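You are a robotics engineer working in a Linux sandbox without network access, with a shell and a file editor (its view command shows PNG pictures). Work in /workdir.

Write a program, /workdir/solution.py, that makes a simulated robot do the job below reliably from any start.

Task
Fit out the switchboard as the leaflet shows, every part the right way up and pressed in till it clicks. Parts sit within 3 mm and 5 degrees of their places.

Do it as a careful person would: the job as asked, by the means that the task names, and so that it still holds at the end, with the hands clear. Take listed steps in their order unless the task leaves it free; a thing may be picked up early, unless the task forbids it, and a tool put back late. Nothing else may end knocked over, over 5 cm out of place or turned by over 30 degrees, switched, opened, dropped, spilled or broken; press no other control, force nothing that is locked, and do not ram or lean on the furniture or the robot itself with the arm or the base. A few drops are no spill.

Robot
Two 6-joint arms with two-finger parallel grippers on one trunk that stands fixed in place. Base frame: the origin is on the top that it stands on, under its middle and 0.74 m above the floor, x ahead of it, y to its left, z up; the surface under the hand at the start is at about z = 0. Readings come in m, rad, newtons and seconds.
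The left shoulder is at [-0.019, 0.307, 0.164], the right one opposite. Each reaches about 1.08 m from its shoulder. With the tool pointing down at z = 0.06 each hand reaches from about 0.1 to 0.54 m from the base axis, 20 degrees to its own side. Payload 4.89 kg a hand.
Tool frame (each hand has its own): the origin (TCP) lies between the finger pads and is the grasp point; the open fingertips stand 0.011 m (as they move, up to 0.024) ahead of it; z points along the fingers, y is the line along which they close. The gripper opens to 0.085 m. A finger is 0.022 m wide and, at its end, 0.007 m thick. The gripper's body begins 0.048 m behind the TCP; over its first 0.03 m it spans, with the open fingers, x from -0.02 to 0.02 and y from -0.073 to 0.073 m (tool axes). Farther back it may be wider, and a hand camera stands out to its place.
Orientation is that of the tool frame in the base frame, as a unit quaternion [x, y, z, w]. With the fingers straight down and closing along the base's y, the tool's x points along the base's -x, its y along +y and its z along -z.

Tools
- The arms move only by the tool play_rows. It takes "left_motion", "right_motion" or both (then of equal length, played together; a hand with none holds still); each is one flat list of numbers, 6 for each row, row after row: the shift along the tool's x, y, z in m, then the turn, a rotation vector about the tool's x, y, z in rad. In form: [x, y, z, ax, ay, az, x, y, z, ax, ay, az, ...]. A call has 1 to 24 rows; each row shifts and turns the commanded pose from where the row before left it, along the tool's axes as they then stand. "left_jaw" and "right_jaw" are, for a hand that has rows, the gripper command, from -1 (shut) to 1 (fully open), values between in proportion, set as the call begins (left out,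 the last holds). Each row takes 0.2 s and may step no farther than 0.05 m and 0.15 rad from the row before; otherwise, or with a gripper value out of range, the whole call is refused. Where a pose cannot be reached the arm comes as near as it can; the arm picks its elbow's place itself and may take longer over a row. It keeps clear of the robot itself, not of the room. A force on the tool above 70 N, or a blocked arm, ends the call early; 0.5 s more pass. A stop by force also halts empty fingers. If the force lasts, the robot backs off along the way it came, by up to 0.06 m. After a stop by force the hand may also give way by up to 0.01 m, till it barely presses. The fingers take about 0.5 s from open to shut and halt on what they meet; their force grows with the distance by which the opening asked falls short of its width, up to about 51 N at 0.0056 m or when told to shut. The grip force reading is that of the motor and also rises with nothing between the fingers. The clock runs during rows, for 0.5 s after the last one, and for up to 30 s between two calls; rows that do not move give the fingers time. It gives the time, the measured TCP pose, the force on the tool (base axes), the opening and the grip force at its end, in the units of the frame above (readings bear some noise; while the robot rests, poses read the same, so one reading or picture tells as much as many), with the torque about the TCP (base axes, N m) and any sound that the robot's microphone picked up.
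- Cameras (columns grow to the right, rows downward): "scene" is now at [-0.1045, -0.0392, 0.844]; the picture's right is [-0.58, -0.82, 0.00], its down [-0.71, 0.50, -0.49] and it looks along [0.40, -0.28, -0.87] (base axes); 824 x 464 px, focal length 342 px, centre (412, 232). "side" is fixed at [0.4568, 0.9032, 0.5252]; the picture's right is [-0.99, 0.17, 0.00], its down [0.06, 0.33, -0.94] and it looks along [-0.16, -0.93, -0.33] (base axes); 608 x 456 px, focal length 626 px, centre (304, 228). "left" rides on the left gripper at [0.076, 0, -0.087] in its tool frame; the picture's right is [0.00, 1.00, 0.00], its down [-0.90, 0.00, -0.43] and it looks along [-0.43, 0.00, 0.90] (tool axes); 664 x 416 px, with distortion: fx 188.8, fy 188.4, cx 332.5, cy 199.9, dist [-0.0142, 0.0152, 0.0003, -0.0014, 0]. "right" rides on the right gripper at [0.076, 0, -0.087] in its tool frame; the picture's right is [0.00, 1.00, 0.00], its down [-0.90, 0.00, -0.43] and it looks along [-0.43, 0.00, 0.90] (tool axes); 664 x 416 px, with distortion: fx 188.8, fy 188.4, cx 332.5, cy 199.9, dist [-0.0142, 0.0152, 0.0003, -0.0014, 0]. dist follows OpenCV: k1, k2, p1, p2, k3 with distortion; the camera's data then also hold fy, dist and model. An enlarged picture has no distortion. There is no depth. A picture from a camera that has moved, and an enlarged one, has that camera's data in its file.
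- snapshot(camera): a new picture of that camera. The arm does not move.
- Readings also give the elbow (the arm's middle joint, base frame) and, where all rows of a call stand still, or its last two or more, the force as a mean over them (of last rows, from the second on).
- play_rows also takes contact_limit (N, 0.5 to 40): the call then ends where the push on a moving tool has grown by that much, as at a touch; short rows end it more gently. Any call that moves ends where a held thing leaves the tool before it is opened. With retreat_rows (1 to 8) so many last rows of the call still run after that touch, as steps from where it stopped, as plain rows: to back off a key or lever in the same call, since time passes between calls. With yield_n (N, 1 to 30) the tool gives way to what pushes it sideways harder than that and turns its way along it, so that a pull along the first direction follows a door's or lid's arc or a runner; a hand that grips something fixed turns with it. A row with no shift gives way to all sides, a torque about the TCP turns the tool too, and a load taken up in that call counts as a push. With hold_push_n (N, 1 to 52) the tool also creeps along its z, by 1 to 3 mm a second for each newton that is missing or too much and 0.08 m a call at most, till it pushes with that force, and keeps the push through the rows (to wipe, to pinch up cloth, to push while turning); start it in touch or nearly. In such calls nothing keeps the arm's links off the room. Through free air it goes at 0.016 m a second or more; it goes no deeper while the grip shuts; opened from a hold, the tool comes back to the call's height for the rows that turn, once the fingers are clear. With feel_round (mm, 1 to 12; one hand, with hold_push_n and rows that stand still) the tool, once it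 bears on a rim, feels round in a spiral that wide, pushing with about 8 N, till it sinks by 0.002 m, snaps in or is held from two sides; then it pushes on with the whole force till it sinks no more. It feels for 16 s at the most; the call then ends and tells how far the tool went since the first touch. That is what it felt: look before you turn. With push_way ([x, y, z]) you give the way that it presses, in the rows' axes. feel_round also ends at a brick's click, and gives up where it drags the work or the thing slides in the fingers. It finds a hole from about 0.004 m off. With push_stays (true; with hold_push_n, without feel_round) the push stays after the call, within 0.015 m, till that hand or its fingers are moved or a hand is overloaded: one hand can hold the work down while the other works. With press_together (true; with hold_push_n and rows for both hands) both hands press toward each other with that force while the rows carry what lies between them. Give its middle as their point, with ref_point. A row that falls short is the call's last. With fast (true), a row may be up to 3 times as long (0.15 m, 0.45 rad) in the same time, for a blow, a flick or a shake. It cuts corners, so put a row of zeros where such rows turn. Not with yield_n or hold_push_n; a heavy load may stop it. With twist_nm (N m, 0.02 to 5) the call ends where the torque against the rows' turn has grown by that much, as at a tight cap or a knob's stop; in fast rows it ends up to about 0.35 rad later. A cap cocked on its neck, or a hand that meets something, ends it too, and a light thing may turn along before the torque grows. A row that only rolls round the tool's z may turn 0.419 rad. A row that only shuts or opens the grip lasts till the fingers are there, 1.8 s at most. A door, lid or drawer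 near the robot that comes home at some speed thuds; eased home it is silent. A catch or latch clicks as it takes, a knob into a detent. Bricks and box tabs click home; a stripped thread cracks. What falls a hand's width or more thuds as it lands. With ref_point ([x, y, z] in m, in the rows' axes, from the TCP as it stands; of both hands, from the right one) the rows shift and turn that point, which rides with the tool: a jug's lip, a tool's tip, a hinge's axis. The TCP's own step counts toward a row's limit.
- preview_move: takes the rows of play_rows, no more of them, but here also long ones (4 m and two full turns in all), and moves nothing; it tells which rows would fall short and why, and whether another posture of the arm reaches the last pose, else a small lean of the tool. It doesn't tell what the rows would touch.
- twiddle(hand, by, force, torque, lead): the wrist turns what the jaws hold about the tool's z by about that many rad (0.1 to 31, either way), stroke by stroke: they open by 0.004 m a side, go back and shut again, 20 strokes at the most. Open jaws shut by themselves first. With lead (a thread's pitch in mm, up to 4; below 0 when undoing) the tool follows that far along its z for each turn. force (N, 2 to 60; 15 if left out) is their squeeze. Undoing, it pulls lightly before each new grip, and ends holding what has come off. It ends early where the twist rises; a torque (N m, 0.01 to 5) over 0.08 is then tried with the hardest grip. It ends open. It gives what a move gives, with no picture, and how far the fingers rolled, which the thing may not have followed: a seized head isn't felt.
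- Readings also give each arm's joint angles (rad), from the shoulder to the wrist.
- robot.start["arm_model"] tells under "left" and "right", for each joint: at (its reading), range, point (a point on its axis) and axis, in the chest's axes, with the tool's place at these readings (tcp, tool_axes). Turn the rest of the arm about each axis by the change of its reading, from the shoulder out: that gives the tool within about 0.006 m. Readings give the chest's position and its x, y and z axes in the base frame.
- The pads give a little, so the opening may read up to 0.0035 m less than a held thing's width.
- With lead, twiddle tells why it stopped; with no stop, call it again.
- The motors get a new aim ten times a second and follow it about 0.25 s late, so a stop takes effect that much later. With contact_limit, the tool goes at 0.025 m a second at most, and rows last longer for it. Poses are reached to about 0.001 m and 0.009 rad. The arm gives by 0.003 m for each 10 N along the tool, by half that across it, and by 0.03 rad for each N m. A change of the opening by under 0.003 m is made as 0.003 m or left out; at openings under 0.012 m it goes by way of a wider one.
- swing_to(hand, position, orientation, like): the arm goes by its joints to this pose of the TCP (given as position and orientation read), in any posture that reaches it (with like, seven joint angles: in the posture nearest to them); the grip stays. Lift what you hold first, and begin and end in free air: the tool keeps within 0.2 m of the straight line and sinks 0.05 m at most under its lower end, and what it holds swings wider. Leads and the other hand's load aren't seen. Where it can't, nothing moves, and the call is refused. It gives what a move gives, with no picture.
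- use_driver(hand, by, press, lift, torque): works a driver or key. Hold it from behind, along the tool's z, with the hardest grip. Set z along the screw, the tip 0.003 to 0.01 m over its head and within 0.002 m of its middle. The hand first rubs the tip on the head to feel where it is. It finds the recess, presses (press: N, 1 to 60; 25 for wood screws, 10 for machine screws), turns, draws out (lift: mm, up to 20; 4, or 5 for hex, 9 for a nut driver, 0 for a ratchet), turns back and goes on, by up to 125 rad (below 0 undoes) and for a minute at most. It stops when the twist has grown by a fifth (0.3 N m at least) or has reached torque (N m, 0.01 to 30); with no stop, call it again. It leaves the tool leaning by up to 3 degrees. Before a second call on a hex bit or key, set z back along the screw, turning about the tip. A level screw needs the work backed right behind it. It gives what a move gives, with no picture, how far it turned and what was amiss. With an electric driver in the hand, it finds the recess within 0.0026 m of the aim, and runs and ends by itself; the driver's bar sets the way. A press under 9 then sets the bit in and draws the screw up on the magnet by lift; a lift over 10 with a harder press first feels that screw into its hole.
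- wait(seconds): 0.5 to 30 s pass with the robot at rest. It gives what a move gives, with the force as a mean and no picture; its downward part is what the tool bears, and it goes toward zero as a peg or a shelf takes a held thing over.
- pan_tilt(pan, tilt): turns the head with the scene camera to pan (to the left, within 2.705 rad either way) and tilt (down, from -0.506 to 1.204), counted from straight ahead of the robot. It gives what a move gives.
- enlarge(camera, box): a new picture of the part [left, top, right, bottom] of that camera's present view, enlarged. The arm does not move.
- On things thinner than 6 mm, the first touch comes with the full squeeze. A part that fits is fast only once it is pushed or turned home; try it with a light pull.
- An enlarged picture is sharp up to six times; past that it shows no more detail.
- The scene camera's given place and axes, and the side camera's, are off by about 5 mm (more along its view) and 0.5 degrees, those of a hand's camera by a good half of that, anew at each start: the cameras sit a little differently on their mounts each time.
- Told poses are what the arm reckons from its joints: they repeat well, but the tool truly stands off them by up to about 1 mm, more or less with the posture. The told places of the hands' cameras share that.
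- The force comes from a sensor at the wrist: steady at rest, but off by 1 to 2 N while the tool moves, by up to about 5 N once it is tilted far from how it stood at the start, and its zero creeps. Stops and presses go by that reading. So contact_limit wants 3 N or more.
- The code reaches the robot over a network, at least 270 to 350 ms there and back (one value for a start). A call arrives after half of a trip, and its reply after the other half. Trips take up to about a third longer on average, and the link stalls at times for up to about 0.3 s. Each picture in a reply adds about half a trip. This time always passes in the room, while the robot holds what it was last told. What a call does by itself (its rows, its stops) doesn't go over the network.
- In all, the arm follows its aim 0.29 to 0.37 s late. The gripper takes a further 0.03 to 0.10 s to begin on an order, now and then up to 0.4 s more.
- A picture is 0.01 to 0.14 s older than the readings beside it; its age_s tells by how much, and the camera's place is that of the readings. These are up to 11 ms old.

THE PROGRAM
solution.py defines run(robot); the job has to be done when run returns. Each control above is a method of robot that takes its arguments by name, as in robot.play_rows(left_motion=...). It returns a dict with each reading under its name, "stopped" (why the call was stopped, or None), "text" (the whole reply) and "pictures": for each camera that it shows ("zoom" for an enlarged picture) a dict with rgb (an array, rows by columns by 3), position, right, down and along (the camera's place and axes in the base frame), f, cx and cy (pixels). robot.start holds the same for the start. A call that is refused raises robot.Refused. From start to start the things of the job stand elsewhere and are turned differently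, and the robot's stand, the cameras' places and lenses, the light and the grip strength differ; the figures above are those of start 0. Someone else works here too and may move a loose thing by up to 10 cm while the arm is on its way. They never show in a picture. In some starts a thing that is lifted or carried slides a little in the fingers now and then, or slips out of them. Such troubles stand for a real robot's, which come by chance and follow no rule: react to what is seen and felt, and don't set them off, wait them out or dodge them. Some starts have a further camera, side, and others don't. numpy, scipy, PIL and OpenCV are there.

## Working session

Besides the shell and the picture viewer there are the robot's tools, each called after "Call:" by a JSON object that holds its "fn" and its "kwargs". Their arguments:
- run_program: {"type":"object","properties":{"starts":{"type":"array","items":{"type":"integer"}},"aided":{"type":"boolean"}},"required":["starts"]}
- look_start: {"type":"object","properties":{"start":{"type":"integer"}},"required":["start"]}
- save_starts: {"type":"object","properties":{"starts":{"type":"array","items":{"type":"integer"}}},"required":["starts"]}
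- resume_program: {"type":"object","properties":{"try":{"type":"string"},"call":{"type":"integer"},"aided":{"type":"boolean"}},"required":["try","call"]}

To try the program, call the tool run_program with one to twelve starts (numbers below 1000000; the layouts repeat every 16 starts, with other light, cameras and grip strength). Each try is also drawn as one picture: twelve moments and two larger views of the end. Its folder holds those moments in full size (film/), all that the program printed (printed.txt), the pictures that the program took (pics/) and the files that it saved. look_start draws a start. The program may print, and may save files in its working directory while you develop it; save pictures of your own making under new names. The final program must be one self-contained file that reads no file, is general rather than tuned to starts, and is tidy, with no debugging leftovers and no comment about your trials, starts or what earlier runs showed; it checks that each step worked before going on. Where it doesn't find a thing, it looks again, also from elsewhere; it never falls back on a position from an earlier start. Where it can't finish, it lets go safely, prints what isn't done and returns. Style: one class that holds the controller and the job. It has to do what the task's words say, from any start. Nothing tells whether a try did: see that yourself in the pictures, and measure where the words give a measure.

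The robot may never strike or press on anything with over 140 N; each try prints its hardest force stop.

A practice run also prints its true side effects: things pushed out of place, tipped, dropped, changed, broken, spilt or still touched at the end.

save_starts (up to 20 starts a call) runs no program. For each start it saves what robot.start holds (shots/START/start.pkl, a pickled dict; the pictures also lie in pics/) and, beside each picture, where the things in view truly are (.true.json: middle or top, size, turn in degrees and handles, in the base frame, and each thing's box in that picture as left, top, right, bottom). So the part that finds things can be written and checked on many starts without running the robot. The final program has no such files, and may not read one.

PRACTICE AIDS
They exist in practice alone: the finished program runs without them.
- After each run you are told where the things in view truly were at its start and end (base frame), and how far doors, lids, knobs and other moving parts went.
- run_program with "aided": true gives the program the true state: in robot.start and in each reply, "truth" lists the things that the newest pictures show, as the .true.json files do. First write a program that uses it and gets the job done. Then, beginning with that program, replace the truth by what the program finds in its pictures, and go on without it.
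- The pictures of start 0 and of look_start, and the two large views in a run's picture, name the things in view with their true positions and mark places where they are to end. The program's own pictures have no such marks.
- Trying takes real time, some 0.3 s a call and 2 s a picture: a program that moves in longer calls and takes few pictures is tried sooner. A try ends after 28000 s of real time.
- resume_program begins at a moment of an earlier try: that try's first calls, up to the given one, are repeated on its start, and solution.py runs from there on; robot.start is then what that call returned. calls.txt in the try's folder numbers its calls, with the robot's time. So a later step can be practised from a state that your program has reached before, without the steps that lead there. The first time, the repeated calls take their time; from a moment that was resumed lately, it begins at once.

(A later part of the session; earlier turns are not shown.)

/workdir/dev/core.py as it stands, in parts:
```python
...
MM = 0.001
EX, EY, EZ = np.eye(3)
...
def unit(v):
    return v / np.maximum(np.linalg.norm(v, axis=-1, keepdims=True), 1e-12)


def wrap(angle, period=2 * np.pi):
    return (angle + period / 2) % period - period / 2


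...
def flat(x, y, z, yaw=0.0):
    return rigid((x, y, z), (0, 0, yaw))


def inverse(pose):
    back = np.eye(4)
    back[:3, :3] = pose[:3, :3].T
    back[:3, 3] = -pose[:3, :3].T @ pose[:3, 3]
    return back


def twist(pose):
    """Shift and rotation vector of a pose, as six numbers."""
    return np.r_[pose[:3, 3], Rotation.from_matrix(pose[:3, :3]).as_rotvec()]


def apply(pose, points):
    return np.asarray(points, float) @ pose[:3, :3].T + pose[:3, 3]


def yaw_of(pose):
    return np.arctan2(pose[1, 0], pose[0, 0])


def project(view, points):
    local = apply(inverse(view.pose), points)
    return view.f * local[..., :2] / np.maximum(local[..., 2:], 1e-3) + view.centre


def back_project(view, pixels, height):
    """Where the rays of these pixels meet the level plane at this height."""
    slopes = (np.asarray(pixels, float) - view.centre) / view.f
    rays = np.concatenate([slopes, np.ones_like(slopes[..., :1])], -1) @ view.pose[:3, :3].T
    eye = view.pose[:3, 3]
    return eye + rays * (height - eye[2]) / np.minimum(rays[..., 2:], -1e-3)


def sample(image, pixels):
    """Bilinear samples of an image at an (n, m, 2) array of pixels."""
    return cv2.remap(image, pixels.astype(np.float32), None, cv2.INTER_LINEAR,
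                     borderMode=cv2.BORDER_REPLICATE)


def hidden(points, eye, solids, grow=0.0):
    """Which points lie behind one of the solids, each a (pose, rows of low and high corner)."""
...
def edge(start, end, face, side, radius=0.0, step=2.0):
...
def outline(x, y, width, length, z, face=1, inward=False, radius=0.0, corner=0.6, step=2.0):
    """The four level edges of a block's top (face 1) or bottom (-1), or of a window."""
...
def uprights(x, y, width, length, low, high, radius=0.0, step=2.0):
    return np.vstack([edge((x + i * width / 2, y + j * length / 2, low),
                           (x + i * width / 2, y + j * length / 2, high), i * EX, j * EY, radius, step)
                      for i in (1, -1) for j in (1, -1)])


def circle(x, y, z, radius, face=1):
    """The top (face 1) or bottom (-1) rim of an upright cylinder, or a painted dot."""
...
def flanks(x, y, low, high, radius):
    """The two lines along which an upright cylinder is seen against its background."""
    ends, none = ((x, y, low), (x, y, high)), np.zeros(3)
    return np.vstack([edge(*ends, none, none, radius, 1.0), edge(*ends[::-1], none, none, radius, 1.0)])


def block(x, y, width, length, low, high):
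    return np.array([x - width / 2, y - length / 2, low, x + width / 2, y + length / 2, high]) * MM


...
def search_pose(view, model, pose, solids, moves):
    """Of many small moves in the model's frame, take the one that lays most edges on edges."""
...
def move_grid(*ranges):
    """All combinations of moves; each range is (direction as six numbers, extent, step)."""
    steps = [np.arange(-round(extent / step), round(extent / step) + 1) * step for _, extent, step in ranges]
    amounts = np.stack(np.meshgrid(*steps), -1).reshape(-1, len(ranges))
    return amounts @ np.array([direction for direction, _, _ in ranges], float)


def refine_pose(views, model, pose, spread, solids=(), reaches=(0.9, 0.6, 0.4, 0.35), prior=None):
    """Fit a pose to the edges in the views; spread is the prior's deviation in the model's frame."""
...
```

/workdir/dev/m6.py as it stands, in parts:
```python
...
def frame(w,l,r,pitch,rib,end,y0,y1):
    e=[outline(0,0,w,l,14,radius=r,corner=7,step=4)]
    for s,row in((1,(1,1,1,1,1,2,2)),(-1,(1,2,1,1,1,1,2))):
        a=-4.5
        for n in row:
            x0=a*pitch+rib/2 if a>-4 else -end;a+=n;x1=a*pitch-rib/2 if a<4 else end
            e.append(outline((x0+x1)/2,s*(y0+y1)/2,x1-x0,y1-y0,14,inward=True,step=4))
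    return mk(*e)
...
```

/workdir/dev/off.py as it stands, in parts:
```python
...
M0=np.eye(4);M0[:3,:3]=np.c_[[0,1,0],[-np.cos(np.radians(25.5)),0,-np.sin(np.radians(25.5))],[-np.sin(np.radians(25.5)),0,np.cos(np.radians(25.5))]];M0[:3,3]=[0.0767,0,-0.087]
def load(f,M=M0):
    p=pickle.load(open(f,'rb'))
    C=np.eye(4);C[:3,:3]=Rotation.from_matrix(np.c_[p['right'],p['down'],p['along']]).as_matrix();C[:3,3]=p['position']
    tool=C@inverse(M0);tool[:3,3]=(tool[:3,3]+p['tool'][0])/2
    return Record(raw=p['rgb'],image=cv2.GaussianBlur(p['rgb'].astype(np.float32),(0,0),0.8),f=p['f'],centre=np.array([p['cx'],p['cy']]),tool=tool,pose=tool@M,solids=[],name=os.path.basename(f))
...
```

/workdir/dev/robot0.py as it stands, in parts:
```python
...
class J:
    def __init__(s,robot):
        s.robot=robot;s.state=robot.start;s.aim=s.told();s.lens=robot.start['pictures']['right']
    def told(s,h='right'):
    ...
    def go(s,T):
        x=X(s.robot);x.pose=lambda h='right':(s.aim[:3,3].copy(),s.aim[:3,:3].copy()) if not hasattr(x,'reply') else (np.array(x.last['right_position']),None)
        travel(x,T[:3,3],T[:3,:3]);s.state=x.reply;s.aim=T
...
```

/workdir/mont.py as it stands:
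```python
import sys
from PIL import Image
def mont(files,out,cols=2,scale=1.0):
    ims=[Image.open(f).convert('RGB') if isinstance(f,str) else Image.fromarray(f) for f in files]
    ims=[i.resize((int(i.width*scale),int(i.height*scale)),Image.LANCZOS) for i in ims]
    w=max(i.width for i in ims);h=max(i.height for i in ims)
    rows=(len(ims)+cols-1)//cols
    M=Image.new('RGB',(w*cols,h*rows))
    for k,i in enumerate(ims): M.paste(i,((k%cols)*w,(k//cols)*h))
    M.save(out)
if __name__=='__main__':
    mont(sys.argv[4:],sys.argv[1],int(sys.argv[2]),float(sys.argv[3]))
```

View /workdir/tmp/a.png

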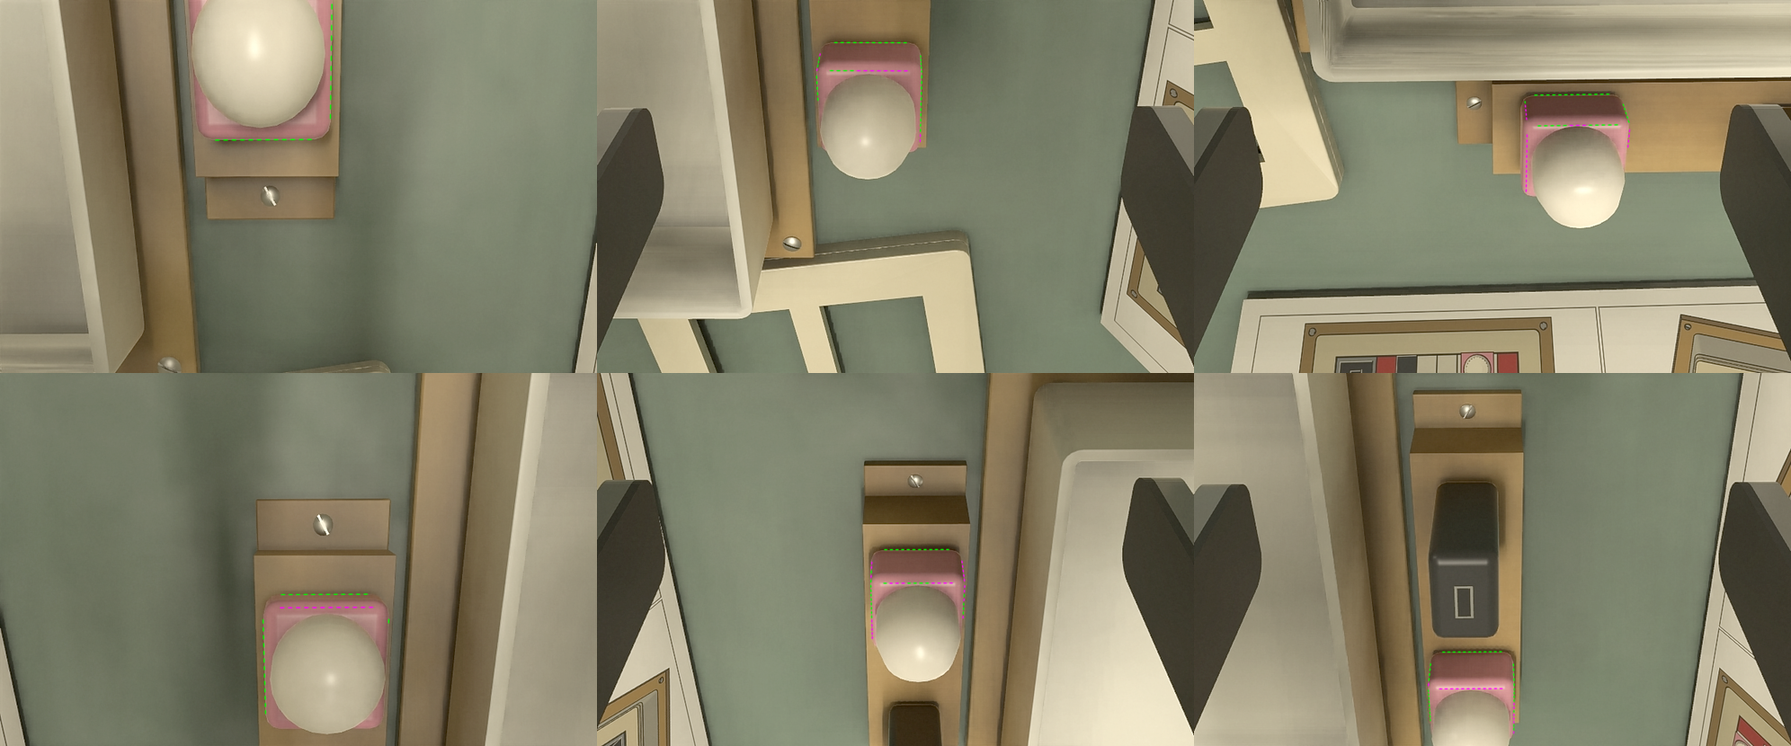

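```bash
cd /workdir; cat > dev/parts.py <<'E'


# --------------------------------------------------------------- the parts
# A part's frame has its origin under its middle, x along the rows and y toward its top.
# A paint is the log of brightness, of red over green and of blue over green, less the table's.

PAINTS = {
    'table': (0, 0, 0), 'white': (0.75, 0.14, 0.04), 'cream': (0.65, 0.16, -0.07),
    'grey': (0.33, 0.12, 0.09), 'slate': (0.1, 0.1, 0.09), 'dark': (-0.45, 0.12, 0.09),
    'black': (-1.0, 0.12, 0.09), 'tin': (0.5, 0.16, 0.02), 'red': (0.0, 1.0, 0.02),
    'yellow': (0.31, 0.29, -0.8), 'green': (-0.18, -0.9, -0.67), 'blue': (0.05, -0.3, 0.5),
    'orange': (0.05, 0.7, -0.8), 'pink': (0.3, 0.55, 0.15),
}
UNIT = 22.37
ROW_Y = 30
FRAME_TOP = 14
FACE_LOW, FACE_TOP = 22, 30
NO_EDGES = np.zeros((0, 14))


def dot(paint, x, y, z, radius):
    edges = circle(x, y, z, radius)
    return Record(paint=paint, corners=edges[:, :3], edges=edges)


def patch(paint, x, y, z, width, length, edges=None, **style):
    corners = np.array([(x + i * width / 2, y + j * length / 2, z)
                        for i, j in ((1, 1), (-1, 1), (-1, -1), (1, -1))]) * MM
    return Record(paint=paint, corners=corners,
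                  edges=outline(x, y, width, length, z, **style) if edges is None else edges)


def lettering(paint, y, width):
    return patch(paint, 0, y, FACE_TOP, width, 2, NO_EDGES)


def make_kind(family, size, marks, edges=(), inner=(), turns=2):
    """A kind of part. Its first mark is its face; turns is how many ways that outline fits."""
    return Record(family=family, size=np.array(size) * MM, marks=marks, turns=turns, inner=np.array(inner),
                  edges=np.vstack([mark.edges for mark in marks] + list(edges)))


def make_module(units, paint, marks, edges=(), inner=(), height=FACE_TOP):
    width = units * UNIT - 0.6
    body = width - 1.9
    edges = [*edges, outline(0, 0, width, 45, FACE_LOW, -1, radius=0.6),
             uprights(0, 0, width, 45, FACE_LOW + 1, FACE_TOP - 1, 0.6),
             uprights(0, 0, body, 38, 3.5, FACE_LOW - 1), outline(0, 0, body, 38, 3, -1)]
    inner = [*inner, block(0, 0, width, 45, FACE_LOW, FACE_TOP), block(0, 0, body, 38, 3, FACE_LOW)]
    face = patch(paint, 0, 0, FACE_TOP, width, 45, radius=0.6)
    return make_kind('module', (width, 45, height), [face, *marks], edges, inner, 2 * units)


def make_switch(paint, bar):
    paddle = [edge((side * 9.05, -19, 33.8), (side * 9.05, 19, 31.3), EZ, side * EX) for side in (1, -1)]
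    paddle.append(edge((-9, -19, 33.8), (9, -19, 33.8), EZ, -EY))
    return make_module(1, paint, [patch(bar, 0, 12.85, 31.7, 10, 3.6, corner=0.3, step=1)], paddle,
                       [block(0, -10, 18.1, 18, FACE_TOP, 32.4)], 33.8)


def make_regulator(paint, dots, word):
    angles = np.radians(205 - 46 * np.arange(6))
    marks = [dot(dots, 17.25 * np.cos(angle), 17.25 * np.sin(angle), FACE_TOP, 1.2 + 0.25 * index)
             for index, angle in enumerate(angles)]
    return make_module(2, paint, [*marks, lettering('slate', -18.5, word)],
                       [circle(0, 0, 39, 3)], [block(0, 0, 5, 5, FACE_TOP, 39)], 40)


def make_socket(paint):
    return make_module(2, paint, [dot('dark', 0, 13, FACE_TOP, 3.7)] + [
        mark for side in (1, -1)
        for mark in (dot('dark', side * 8.2, 3, FACE_TOP, 2.35), dot('black', side * 9.5, -7, FACE_TOP, 2.9))])


def make_knob(paint, radius):
    return make_kind('knob', (2 * radius, 2 * radius, 16), [dot(paint, 0, 0, 14, radius)],
                     [circle(0, 0, 16, radius - 2), flanks(0, 0, 1, 13, radius), circle(0, 0, 0, radius, -1)],
                     [block(0, 0, 1.4 * radius, 1.4 * radius, 0, 14)], 1)


def make_plug(paint, width, length, high, marks, inner=(), height=None):
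    return make_kind('plug', (width, length, height or high),
                     [patch(paint, 0, 0, high, width, length, radius=4.3, corner=4.3), *marks],
                     [uprights(0, 0, width, length, 4.3, high - 4.3, 4.3),
                      outline(0, 0, width, length, 0, -1, radius=4.3, corner=4.3)],
                     [block(0, 0, width - 2.6, length - 2.6, 1.3, high - 1.3), *inner], 1)


def make_plate(paint, width, length, high, thick, windows, rail, marks=()):
    face = patch(paint, 0, 0, high, width, length, radius=0.5, corner=7, step=4)
    holes = [patch('table', x, y, high, wide, long, inward=True, step=4) for x, y, wide, long in windows]
    far, end = windows[0][1] + windows[0][3] / 2, max(x + wide / 2 for x, _, wide, _ in windows)
    bars = [(0, 0, width, rail)]
    for side in (1, -1):
        bars += [(0, side * (far + length / 2) / 2, width, length / 2 - far),
                 (side * (end + width / 2) / 2, 0, width / 2 - end, length)]
    return make_kind('plate', (width, length, high), [face, *holes, *marks],
                     inner=[block(*bar, high - thick, high) for bar in bars])


def make_box():
    rim = patch('tin', 0, 0, BOX_RIM, 244, 144, radius=0.9, corner=7, step=4)
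    edges = [outline(0, 0, 236, 136, BOX_RIM, inward=True, corner=5, step=4),
             outline(0, 0, 279.5, 175.5, 8, step=4)]
    walls = [wall for side in (1, -1) for wall in (block(side * 120, 0, 4, 144, 0, BOX_RIM - 0.4),
                                                   block(0, side * 70, 244, 4, 0, BOX_RIM - 0.4))]
    return make_kind('box', (244, 144, BOX_RIM), [rim], edges, walls, 1)


def slots():
    """Each module of the leaflet, in its order, with its middle on the grid frame."""
    for y, row in ((ROW_Y, TOP_ROW), (-ROW_Y, BOTTOM_ROW)):
        left = -4.5 * UNIT
        for name in row:
            width = UNIT * round(KINDS[name].size[0] / MM / UNIT)
            yield name, left + width / 2, y
            left += width


def make_frame():
    windows = []
    for name, x, y in slots():
        half = KINDS[name].size[0] / MM / 2 - 0.45
        left, right = max(x - half, -99.6), min(x + half, 99.6)
        windows.append(((left + right) / 2, y, right - left, 39))
    arrow = Record(paint='yellow', edges=NO_EDGES,
                   corners=np.array([(-10, 54, FRAME_TOP), (10, 54, FRAME_TOP), (0, 66, FRAME_TOP)]) * MM)
    return make_plate('slate', 240, 140, FRAME_TOP, 4, windows, 21, [arrow])


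BOX_RIM = 54.2
TOP_ROW = ('pilot lamp', 'rocker switch', 'rocker switch', 'rocker switch', 'bell push',
           'fan regulator', 'dimmer')
BOTTOM_ROW = ('power switch', 'white socket', 'rocker switch', 'rocker switch', 'charging port',
              'power switch', 'grey socket')
KINDS = {
    'box': make_box(),
    'cover plate': make_plate('cream', 252, 152, 12, 6, [(0, y, 201.8, 46) for y in (ROW_Y, -ROW_Y)], 14),
    'rocker switch': make_switch('white', 'dark'),
    'power switch': make_switch('red', 'white'),
    'pilot lamp': make_module(1, 'white', [patch('green', 0, 7.5, 32.5, 15, 19, radius=1, corner=1),
                                           lettering('slate', -13, 16)], height=32.5),
    'bell push': make_module(1, 'yellow', [dot('dark', 0, -6, 33, 8), lettering('slate', 13, 15)], height=33),
    'charging port': make_module(1, 'dark', [patch('white', 0, 5, FACE_TOP, 14.2, 7.2, step=1),
                                             patch('blue', 0, 5, FACE_TOP, 12.2, 5.2, NO_EDGES),
                                             lettering('white', -12, 12)]),
    'fan regulator': make_regulator('white', 'blue', 12),
    'dimmer': make_regulator('grey', 'orange', 18),
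    'white socket': make_socket('white'),
    'grey socket': make_socket('grey'),
    'blue knob': make_knob('blue', 13.85),
    'orange knob': make_knob('orange', 11.9),
    'night light': make_plug('pink', 35.7, 33.8, 20.3, [patch('white', 0, 0, 26, 27, 27, NO_EDGES)],
                             [block(0, 0, 29, 29, 20, 42)], 46),
    'phone adaptor': make_plug('dark', 35.6, 21.5, 42.3, [patch('white', 0, 0, 42.3, 13.4, 6, step=1),
                                                          patch('dark', 0, 0, 42.3, 11.4, 4, NO_EDGES)]),
}
KINDS['grid frame'] = make_frame()
E
cat > dev/detect.py <<'E'


# ---------------------------------------------------------- finding things

SHIFT_X, SHIFT_Y, SHIFT_Z, TURN_X, TURN_Y, TURN_Z = np.eye(6)
WORK_AREA = np.array([(0.0, -1.1), (0.62, 0.2)])


def log_colours(image):
    logs = np.log(image + 6)
    return np.dstack([logs.mean(-1), logs[..., 0] - logs[..., 1], logs[..., 2] - logs[..., 1]])


def pixel_grid(view):
    return np.dstack(np.meshgrid(*map(np.arange, view.image.shape[1::-1])))


def table_tint(views):
    """The commonest tint on the work area, which is the table's."""
    tints = []
    for view in views:
        ground = back_project(view, pixel_grid(view), 0)[..., :2]
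        inside = ((ground > WORK_AREA[0]) & (ground < WORK_AREA[1])).all(-1)
        tints.append(cv2.GaussianBlur(log_colours(view.image), (0, 0), 2)[inside][::5, 1:])
    counts, *steps = np.histogram2d(*np.vstack(tints).T, bins=120, range=[(-0.6, 0.6)] * 2)
    peak = np.unravel_index(cv2.GaussianBlur(counts, (0, 0), 1.5).argmax(), counts.shape)
    return np.array([step[index] + 0.005 for step, index in zip(steps, peak)])


def paint_map(view, tint):
    """Each pixel's log colour, less that of the table near it."""
    colours = log_colours(cv2.GaussianBlur(view.image, (0, 0), 0.7))
    smooth = cv2.GaussianBlur(colours, (0, 0), 2)
    table = (np.linalg.norm(smooth[..., 1:] - tint, axis=-1) < 0.05).astype(np.float32)
    sums = cv2.resize(np.dstack([colours[..., 0] * table, table]), None, fx=1 / 8, fy=1 / 8,
                      interpolation=cv2.INTER_AREA)
    sums = cv2.GaussianBlur(sums, (0, 0), 4) + 0.01 * sums.mean((0, 1)) + 1e-9
    brightness = cv2.resize(sums[..., 0] / sums[..., 1], table.shape[::-1])
    return (colours - np.dstack([brightness, np.broadcast_to(tint, (*table.shape, 2))])).astype(np.float32)


def paint_share(paints, name):
    """For each pixel, the odds that it shows this paint rather than the table or anything else."""
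    paint = np.array(PAINTS[name], np.float32)
    chroma = 0.06 + 0.25 * np.linalg.norm(paint[1:] - PAINTS['grey'][1:])
    own = np.exp(-0.5 * (((paints - paint) / (0.25, chroma, chroma)) ** 2).sum(-1))
    table = np.exp(-0.5 * ((paints / (0.3, 0.05, 0.05)) ** 2).sum(-1))
    return (own / (own + table + 0.08)).astype(np.float32)


def fill(canvas, corners, value):
    cv2.fillPoly(canvas, [np.rint(corners * 16).astype(np.int32)], value, cv2.LINE_8, 4)


def stencil(kind, yaw, pitch):
    """Weights that reward the face's paint on the face, and fine it around the face and in its windows."""
    half = int(np.hypot(*kind.size[:2]) / 2 / pitch) + 5
    face, plain = np.zeros((2, 6 * half + 3, 6 * half + 3), np.float32)
    turn = flat(0, 0, 0, yaw)
    for index, mark in enumerate(kind.marks):
        corners = apply(turn, mark.corners)[:, :2] * (3, -3) / pitch + 3 * half + 1
        if index == 0 or mark.paint == 'table':
            fill(face, corners, float(index == 0))
        fill(plain, corners, float(index == 0))
    ring = cv2.dilate(face, cv2.getStructuringElement(cv2.MORPH_ELLIPSE, (19, 19))) - face
    weights = plain / plain.sum() - ring / ring.sum()
    return 9 * cv2.resize(weights, (2 * half + 1,) * 2, interpolation=cv2.INTER_AREA)


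def rough_places(view, paints, kind, most):
    """Upright poses at which the view shows this kind's outline in its paint, the likeliest first."""
    height = kind.marks[0].corners[0, 2] + (REST_TOP * MM if kind.family == 'plug' else 0)
    pitch = np.clip(kind.size[:2].max() / 30, 1.3 * MM, 4 * MM)
    ground = back_project(view, pixel_grid(view)[::15, ::15], height).reshape(-1, 3)[:, :2]
    low, high = np.maximum(ground.min(0), WORK_AREA[0]), np.minimum(ground.max(0), WORK_AREA[1])
    if (high - low < 10 * pitch).any():
        return []
    xs, ys = np.arange(low[0], high[0], pitch), np.arange(high[1], low[1], -pitch)
    pixels = project(view, np.dstack([*np.meshgrid(xs, ys), np.full((len(ys), len(xs)), height)]))
    share = cv2.GaussianBlur(paint_share(paints, kind.marks[0].paint), (0, 0),
                             0.3 * pitch * view.f / (view.pose[2, 3] - height))
    share = cv2.remap(share, pixels.astype(np.float32), None, cv2.INTER_LINEAR)
    lopsided = len(kind.marks) > 1 and kind.turns == 2
    span = 1 if kind.family == 'knob' else 90 if kind.turns == 4 else 360 if lopsided else 180
    yaws = np.radians(np.arange(0, span, 10 if kind.size[0] < 0.1 else 5) - 90)
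    scores = np.array([cv2.filter2D(share, -1, stencil(kind, yaw, pitch), borderType=cv2.BORDER_CONSTANT)
                       for yaw in yaws])
    best = scores.max(0)
    reach = int(kind.size[:2].min() / pitch) | 1
    rows, columns = np.nonzero((best > 0.27) & (best == cv2.dilate(best, np.ones((reach, reach)))))
    found = [Record(score=best[row, column],
                    pose=flat(xs[column], ys[row], height - kind.marks[0].corners[0, 2],
                              yaws[scores[:, row, column].argmax()]))
             for row, column in zip(rows, columns)]
    return sorted(found, key=lambda place: -place.score)[:most]


def likeness(view, kind, pose, solids=()):
    """How well the marks on a face agree with the picture, from -1 to 1; None if too little shows."""
    outlines = [project(view, apply(pose, mark.corners)) for mark in kind.marks]
    size = np.array(view.image.shape[1::-1])
    low, high = (np.clip(bound, 0, size).astype(int) for bound in (outlines[0].min(0), outlines[0].max(0) + 1))
    if (high - low < 8).any():
        return None
    drawn = np.full((*(high - low)[::-1], 3), PAINTS[kind.marks[0].paint], np.float32)
    face = np.zeros(drawn.shape[:2], np.uint8)
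    middle = kind.marks[0].corners.mean(0)
    inset = middle + (kind.marks[0].corners - middle) * (1 - 4.5 * MM / kind.size)
    fill(face, project(view, apply(pose, inset)) - low, 1)
    for mark, corners in zip(kind.marks[1:], outlines[1:]):
        fill(drawn, corners - low, PAINTS[mark.paint])
    rows, columns = np.nonzero(face)
    level = Record(**{**vars(view), 'pose': inverse(pose) @ view.pose})
    points = apply(pose, back_project(level, np.c_[columns, rows] + low, middle[2]))
    clear = ~hidden(points, view.pose[:3, 3], list(solids) + view.solids, MM)
    if clear.sum() < 0.4 * cv2.contourArea(outlines[0].astype(np.float32)):
        return None
    blur = max(1.0, 0.4 * MM * view.f / np.linalg.norm(pose[:3, 3] - view.pose[:3, 3]))
    seen = log_colours(view.image[low[1]:high[1], low[0]:high[0]])
    pair = [cv2.GaussianBlur(image, (0, 0), sigma)[rows[clear], columns[clear]]
            for image, sigma in ((drawn, np.hypot(blur, 0.6)), (seen, 0.7 * blur))]
    slopes = np.c_[np.ones(clear.sum()), rows[clear], columns[clear]]
    pair = [(values - slopes @ np.linalg.lstsq(slopes, values, rcond=None)[0]).ravel() for values in pair]
    return float(unit(pair[0]) @ unit(pair[1]))


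def level_moves(kind, extent, turn):
    """Moves in a part's own plane, in steps that its edges can tell apart."""
    step = max(0.4 * MM, extent / 10)
    ranges = [(SHIFT_X, extent, step), (SHIFT_Y, extent, step)]
    if kind.family != 'knob':
        ranges.append((TURN_Z, turn, max(2 * step / kind.size[:2].max(), turn / 6)))
    return move_grid(*ranges)


def fit_level(views, kind, pose, extent, turn, solids=(), lift=0.3 * MM):
    """Fit a part that lies level within this extent and turn of a pose."""
    for share in (1, 0.3) if extent > 3 * MM else (1,):
        pose = search_pose(views[0], kind, pose, solids, level_moves(kind, extent * share, turn * share))
    spin = 1e-5 if kind.family == 'knob' else 0.05
    grain = max(1.0, 1.5e3 * np.linalg.norm(pose[:3, 3] - views[0].pose[:3, 3]) / views[0].f)
    return refine_pose(views, kind, pose, (3 * MM, 3 * MM, lift, 1e-4, 1e-4, spin), solids,
                       np.array([0.9, 0.6, 0.45, 0.4]) * grain)


def recognise(view, name, place):
    """Fit a kind at a rough place, turn it the way its marks lie and rate the result."""
    kind = KINDS[name]
    extent, turn = (3 * MM, 0.12) if kind.size[0] < 0.1 else (7 * MM, 0.06)
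    fit = fit_level([view], kind, place.pose, extent, turn)
    alike = 0.7
    if len(kind.marks) > 1:
        ways = [fit.pose @ flat(0, 0, 0, 2 * np.pi * way / kind.turns) for way in range(kind.turns)]
        rates = [likeness(view, kind, way) or 0 for way in ways]
        fit, alike = fit_level([view], kind, ways[np.argmax(rates)], extent / 3, turn / 3), max(rates)
    return Record(name=name, pose=fit.pose, merit=max(alike, 0) * np.sqrt(place.score * fit.support),
                  detail=(place.score, fit.support, alike))


def footprint(thing, grow=0.0):
    size = KINDS[thing.name].size[:2] + 2 * grow
    return tuple(thing.pose[:2, 3] / MM), tuple(size / MM), np.degrees(yaw_of(thing.pose))


def overlap(first, second):
    return cv2.rotatedRectangleIntersection(first, second)[0] != cv2.INTERSECT_NONE


def find_things(views, tint, names):
    """The things of these kinds that stand in the views, each once, the surest first."""
    found = []
    for view in views:
        paints = paint_map(view, tint)
        for name in names:
            most = 7 if name == 'rocker switch' else 4 if KINDS[name].size[0] < 0.1 else 1
            found += [recognise(view, name, place) for place in rough_places(view, paints, KINDS[name], most)]
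    kept = []
    for thing in sorted(found, key=lambda thing: -thing.merit):
        if thing.merit > LEAST_MERIT and not any(overlap(footprint(thing, -4 * MM), footprint(other, -4 * MM))
                                                 for other in kept):
            kept.append(thing)
    return kept


LEAST_MERIT = 0.15
REST_TOP = 21.6
E
cat > dev/lib.py <<'E'
import sys,pickle,glob,os,time
sys.path.insert(0,'/workdir');sys.path.insert(0,'/workdir/dev')
from off import *
for _f in ('parts','detect'): exec(compile(open(f'/workdir/dev/{_f}.py').read(),_f,'exec'))
E
cat > dev/t1.py <<'E'
from lib import *
MAP={'grid frame':'grid frame','cover plate':'cover plate'}
for s in map(int,sys.argv[1:]):
    tr=pickle.load(open(f'runs/006_start{s}/truth.pkl','rb'));V=[load(f'runs/006_start{s}/survey{i}.pkl') for i in range(6)]
    t0=time.time();tint=table_tint(V);F=find_things(V,tint,list(KINDS));print('start',s,'time',round(time.time()-t0,1),tint)
    used=set();ok=[]
    for f in F:
        d=[np.linalg.norm(f.pose[:2,3]-t['centre'][:2]) for t in tr];i=int(np.argmin(d));t=tr[i]
        dy=wrap(np.degrees(yaw_of(f.pose))-t['yaw'],360)
        good=d[i]<0.008 and f.name.split()[-1 if 'socket' in f.name else 0] in t['name'] and abs(dy)<4
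        if good: used.add(i);ok.append(f'{f.name[:5]} {f.merit:.2f}')
        else: print('  ?',f.name,f.pose[:2,3]*1e3,round(np.degrees(yaw_of(f.pose))),round(f.merit,2),np.array(f.detail),'' if d[i]>.02 else (t['name'],round(d[i]*1e3),round(dy)))
    print('  ok',', '.join(ok[-6:]))
    for i,t in enumerate(tr):
        if i not in used: print('  MISSED',t['name'],t['centre'],t['yaw'])
E
python3 dev/t1.py 0 7
```

```text
start 0 time 15.4 [-0.1 -0.2]
  ? phone adaptor [ 385.01 -356.86] -90 0.57 [0.65 0.79 0.81] 
  ? blue knob [406.5   89.81] -90 0.56 [0.64 1.   0.7 ] 
  ? orange knob [ 484.94 -773.74] -90 0.45 [0.63 0.65 0.7 ] 
  ? box [ 270.02 -398.23] -90 0.42 [0.64 0.55 0.7 ] 
  ? night light [ 380.49 -440.37] -89 0.37 [0.46 0.95 0.57] 
  ? blue knob [   9.83 -284.95] -90 0.25 [0.42 0.3  0.7 ] 
  ? blue knob [ 169.68 -261.68] -90 0.21 [0.32 0.28 0.7 ] 
  ? blue knob [   4.88 -253.81] -90 0.19 [0.28 0.25 0.7 ] 
  ok power 0.62, charg 0.61, rocke 0.60, fan r 0.55, dimme 0.47, grid  0.32
start 7 time 15.4 [-0.14 -0.14]
  ? phone adaptor [ 387.55 -411.34] -91 0.52 [0.68 0.52 0.88] 
  ? box [ 273.06 -451.41] -90 0.44 [0.65 0.6  0.7 ] 
  ? blue knob [261.07  11.16] -90 0.43 [0.57 0.67 0.7 ] 
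  ? orange knob [ 238.87 -845.47] -90 0.38 [0.58 0.51 0.7 ] 
  ? night light [ 390.67 -500.02] -87 0.28 [0.37 0.72 0.55] 
  ? blue knob [   9.65 -292.  ] -90 0.24 [0.43 0.28 0.7 ] 
  ? blue knob [ 171.53 -262.95] -90 0.15 [0.31 0.15 0.7 ] 
  ok white 0.54, rocke 0.53, cover 0.51, dimme 0.51, fan r 0.41, grid  0.30
```

```bash
cd /workdir; (python3 dev/t1.py 1 3 4 > tmp/o1.txt & python3 dev/t1.py 5 8 9 > tmp/o2.txt; wait); cat tmp/o1.txt tmp/o2.txt | grep -v "? box\|? phone" | cut -c1-130
cat > dev/t2.py <<'E'
from lib import *
st={}
for s in (0,4,7,8):
    V=[load(f'runs/006_start{s}/survey{i}.pkl') for i in range(6)];tint=table_tint(V)
    for v in V:
        P=paint_map(v,tint)
        for n,pts in (('blue knob',[(0,0,16),(5,0,16)]),('orange knob',[(0,0,16),(4,0,16)]),('night light',[(15,14,20),(-15,14,20),(-15,-14,20),(15,-14,20)]),('phone adaptor',[(12,0,42),(-12,0,42)]),('box',[(0,0,54),(80,40,54),(-80,-40,54)]),('grid frame',[(0,0,14),(0,-60,14),(110,0,14)])):
            for pl in rough_places(v,P,KINDS[n],1):
                r=recognise(v,n,pl)
                if r.merit>.27:
                    st.setdefault(n,[]).append(np.r_[np.median(sample(P,project(v,apply(r.pose,np.array(pts)*MM))[None])[0],0),r.detail])
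for n,a in st.items(): print(n,len(a),np.percentile(a,[10,50,90],axis=0).T.round(2).tolist())
E
python3 dev/t2.py
```

```text
start 1 time 22.9 [-0.05 -0.19]
  ? blue knob [292.62  57.53] -90 0.53 [0.64 0.89 0.7 ] 
  ? orange knob [ 384.97 -827.04] -90 0.41 [0.5  0.69 0.7 ] 
  ? night light [ 383.14 -440.5 ] -90 0.39 [0.46 0.9  0.6 ] 
  ? orange knob [ 198.92 -261.41] -90 0.22 [0.3  0.32 0.7 ] 
  ? blue knob [  13.23 -250.2 ] -90 0.21 [0.32 0.28 0.7 ] 
  ? blue knob [ 175.93 -262.16] -90 0.21 [0.31 0.29 0.7 ] 
  ? blue knob [  15.93 -284.87] -90 0.2 [0.31 0.26 0.7 ] 
  ok power 0.63, power 0.62, charg 0.58, fan r 0.54, dimme 0.54, grid  0.34
start 3 time 22.4 [-0.1  -0.21]
  ? blue knob [332.76  99.38] -90 0.5 [0.53 0.96 0.7 ] 
  ? orange knob [ 393.93 -857.72] -90 0.39 [0.61 0.52 0.7 ] 
  ? night light [ 383.41 -440.73] -90 0.39 [0.47 0.99 0.57] 
  ? orange knob [ 196.36 -265.31] -90 0.24 [0.28 0.41 0.7 ] 
  ? blue knob [  17.65 -287.93] -90 0.23 [0.34 0.33 0.7 ] 
  ? blue knob [  10.16 -252.85] -90 0.22 [0.36 0.28 0.7 ] 
  ? blue knob [ 176.83 -262.11] -90 0.2 [0.33 0.25 0.7 ] 
  ok charg 0.60, rocke 0.60, rocke 0.59, dimme 0.56, fan r 0.43, grid  0.33
start 4 time 21.7 [-0.15 -0.17]
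  ? blue knob [463.03 -31.78] -90 0.52 [0.68 0.82 0.7 ] 
  ? orange knob [ 351.95 -942.66] -90 0.43 [0.61 0.61 0.7 ] 
  ? night light [ 387.25 -540.76] -89 0.32 [0.44 0.79 0.54] 
  ? blue knob [  13.18 -285.99] -90 0.25 [0.44 0.3  0.7 ] 
  ? rocker switch [ 473.33 -607.23] 2 0.25 [0.49 0.43 0.54] 
  ? orange knob [ 394.32 -418.31] -90 0.24 [0.27 0.42 0.7 ] 
  ? orange knob [475.76 130.29] -90 0.19 [0.33 0.23 0.7 ] 
  ? blue knob [ 172.5  -260.55] -90 0.19 [0.34 0.22 0.7 ] 
  ok cover 0.61, dimme 0.57, rocke 0.54, charg 0.52, fan r 0.44, grid  0.34
start 5 time 22.8 [-0.11 -0.13]
  ? blue knob [368.19  38.32] -90 0.53 [0.69 0.84 0.7 ] 
  ? orange knob [ 488.29 -770.44] -90 0.41 [0.58 0.59 0.7 ] 
  ? night light [ 382.75 -443.01] -87 0.36 [0.46 0.94 0.55] 
  ? blue knob [  15.75 -290.21] -90 0.24 [0.4  0.29 0.7 ] 
  ? blue knob [  10.33 -254.45] -90 0.19 [0.32 0.22 0.7 ] 
  ? blue knob [ 175.33 -261.74] -90 0.16 [0.29 0.17 0.7 ] 
  ? rocker switch [ 491.3 -451.9] -173 0.15 [0.52 0.27 0.41] 
  ok rocke 0.58, charg 0.57, dimme 0.56, pilot 0.53, fan r 0.44, grid  0.33
start 8 time 22.4 [-0.13 -0.17]
  ? blue knob [324.2  -58.15] -90 0.46 [0.64 0.67 0.7 ] 
  ? orange knob [ 353.42 -998.06] -90 0.45 [0.63 0.66 0.7 ] 
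  ? night light [ 387.96 -538.09] -90 0.3 [0.45 0.83 0.49] 
  ? blue knob [   8.14 -282.34] -90 0.24 [0.42 0.29 0.7 ] 
  ? blue knob [ 169.79 -256.73] -90 0.17 [0.32 0.19 0.7 ] 
  ? blue knob [ 144.19 -258.49] -90 0.17 [0.32 0.19 0.7 ] 
  ok rocke 0.60, power 0.60, cover 0.56, dimme 0.48, fan r 0.39, grid  0.27
start 9 time 22.1 [-0.12 -0.19]
  ? cover plate [ 332.49 -787.97] 88 0.53 [0.47 0.65 0.96] ('cover plate', 3, 180)
  ? blue knob [406.14 -57.73] -90 0.5 [0.63 0.8  0.7 ] 
  ? orange knob [ 307.21 -976.04] -90 0.39 [0.51 0.62 0.7 ] 
  ? night light [ 381.42 -541.65] -91 0.33 [0.43 0.98 0.51] 
  ? orange knob [ 392.   -420.95] -90 0.24 [0.28 0.41 0.7 ] 
  ? blue knob [  11.14 -285.85] -90 0.23 [0.45 0.24 0.7 ] 
  ? rocker switch [ 482.96 -300.16] -18 0.18 [0.54 0.31 0.43] 
  ? charging port [ 482.68 -647.26] 81 0.16 [0.28 0.56 0.4 ] 
  ok rocke 0.57, white 0.55, dimme 0.54, charg 0.50, fan r 0.45, grid  0.37
  MISSED cover plate [0.335, -0.788, 0.006] -92.0
night light 4 [[-0.01, 0.19, 0.38], [0.33, 0.49, 0.5], [0.03, 0.12, 0.2], [0.39, 0.44, 0.46], [0.74, 0.81, 0.91], [0.5, 0.55, 0.56]]
phone adaptor 5 [[-0.53, -0.38, -0.3], [0.14, 0.14, 0.14], [0.09, 0.1, 0.1], [0.65, 0.66, 0.68], [0.57, 0.69, 0.79], [0.73, 0.78, 0.85]]
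box 6 [[0.27, 0.68, 0.82], [0.1, 0.14, 0.15], [0.0, 0.03, 0.04], [0.43, 0.65, 0.7], [0.38, 0.49, 0.65], [0.7, 0.7, 0.7]]
orange knob 8 [[-0.05, 0.12, 0.29], [0.31, 0.62, 0.64], [-1.06, -1.01, -0.8], [0.36, 0.56, 0.63], [0.44, 0.51, 0.65], [0.7, 0.7, 0.7]]
grid frame 6 [[-0.01, 0.05, 0.12], [0.09, 0.1, 0.11], [0.11, 0.11, 0.12], [0.32, 0.37, 0.51], [0.57, 0.62, 0.72], [0.56, 0.58, 0.67]]
blue knob 8 [[-0.04, 0.07, 0.27], [-0.38, -0.27, -0.08], [0.42, 0.52, 0.58], [0.56, 0.64, 0.68], [0.52, 0.72, 0.9], [0.7, 0.7, 0.7]]
```

```bash
cd /workdir; python3 - <<'E'
import re
s=open('dev/parts.py').read()
s=s.replace("'slate': (0.1, 0.1, 0.09)","'slate': (0.07, 0.1, 0.11)").replace("'tin': (0.5, 0.16, 0.02), ","").replace("patch('tin'","patch('white'")
s=s.replace("'blue': (0.05, -0.3, 0.5)","'blue': (0.07, -0.28, 0.52)").replace("'orange': (0.05, 0.7, -0.8), 'pink': (0.3, 0.55, 0.15)","'orange': (0.12, 0.62, -1.0), 'pink': (0.2, 0.49, 0.12)")
s=s.replace("inner=[block(*bar, high - thick, high) for bar in bars])","inner=[block(*bar, high - thick, high) for bar in bars], turns=2 if marks else 1)")
open('dev/parts.py','w').write(s)
import pickle,sys
sys.path.insert(0,'dev')
from off import *
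for k in range(0,16,2):
    st=pickle.load(open(f'shots/{k}/start.pkl','rb'));p=st['pictures']['right']
    C=np.eye(4);C[:3,:3]=Rotation.from_matrix(np.c_[p['right'],p['down'],p['along']]).as_matrix();C[:3,3]=p['position']
    a=st['arm_model']['right'];T=np.eye(4);T[:3,:3]=Rotation.from_matrix(np.array(a['tool_axes']).T).as_matrix();T[:3,3]=st['right_position']
    print(k,twist(inverse(M0)@inverse(T)@C)*1e3,round(p['f'],1),p['cx'],p['cy'],p['rgb'].shape,a['point'][0],st['chest position'],st['right_position'],st['left_position'])
print([k for k in st if k!='pictures'])
E
```

```text
0 [-0.51 -0.16 -0.09  0.08  0.04 -0.1 ] 188.8 332.5 199.9 (416, 664, 3) [0.06, -0.42, 0.0] [-0.0001, -0.0, 0.1641] [0.167, -0.8074, 0.3199] [0.5538, -0.0905, 0.2667]
2 [-0.42  0.07 -0.62  0.13  0.71  0.15] 188.8 332.5 199.9 (416, 664, 3) [0.06, -0.42, 0.0] [-0.0001, 0.0001, 0.1638] [0.35, -0.9002, 0.3347] [0.4724, -0.046, 0.2793]
4 [-0.23  0.55 -0.12  0.34  0.58  0.67] 188.8 332.5 199.9 (416, 664, 3) [0.06, -0.42, 0.0] [0.0, 0.0001, 0.164] [0.3507, -0.8887, 0.3264] [0.4741, -0.0053, 0.2986]
6 [ 0.19 -0.03 -0.72  1.45 -0.19  0.93] 188.8 332.5 199.9 (416, 664, 3) [0.06, -0.42, 0.0] [0.0001, 0.0, 0.164] [0.3507, -0.8908, 0.3475] [0.5608, -0.0092, 0.3081]
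8 [ 0.08  0.12 -0.56 -0.88  1.26  1.5 ] 188.8 332.5 199.9 (416, 664, 3) [0.06, -0.42, 0.0] [0.0001, -0.0003, 0.164] [0.35, -0.8965, 0.2711] [0.4733, -0.0384, 0.2632]
10 [-0.74 -0.04 -0.36 -0.87  0.3  -0.03] 188.8 332.5 199.9 (416, 664, 3) [0.06, -0.42, 0.0] [0.0, -0.0, 0.1641] [0.3183, -0.7908, 0.272] [0.3837, -0.0616, 0.3113]
12 [-0.4   0.19  0.   -0.19  0.93  0.32] 188.8 332.5 199.9 (416, 664, 3) [0.06, -0.42, 0.0] [-0.0, 0.0, 0.1641] [0.3499, -0.8978, 0.3576] [0.5585, -0.0547, 0.3036]
14 [ 0.58  0.19 -0.51  0.75 -0.12 -0.72] 188.8 332.5 199.9 (416, 664, 3) [0.06, -0.42, 0.0] [-0.0, -0.0, 0.1641] [0.3492, -0.9042, 0.3186] [0.3883, -0.0053, 0.3495]
['stopped', 'text', 'time', 'left_position', 'left_orientation', 'left_ft_force', 'left_torque', 'left_opening', 'left_grasp_force', 'left_joint angles', 'left_elbow', 'right_position', 'right_orientation', 'right_ft_force', 'right_torque', 'right_opening', 'right_grasp_force', 'right_joint angles', 'right_elbow', 'chest position', 'chest axes', 'head pan, tilt', 'arm_model']
```

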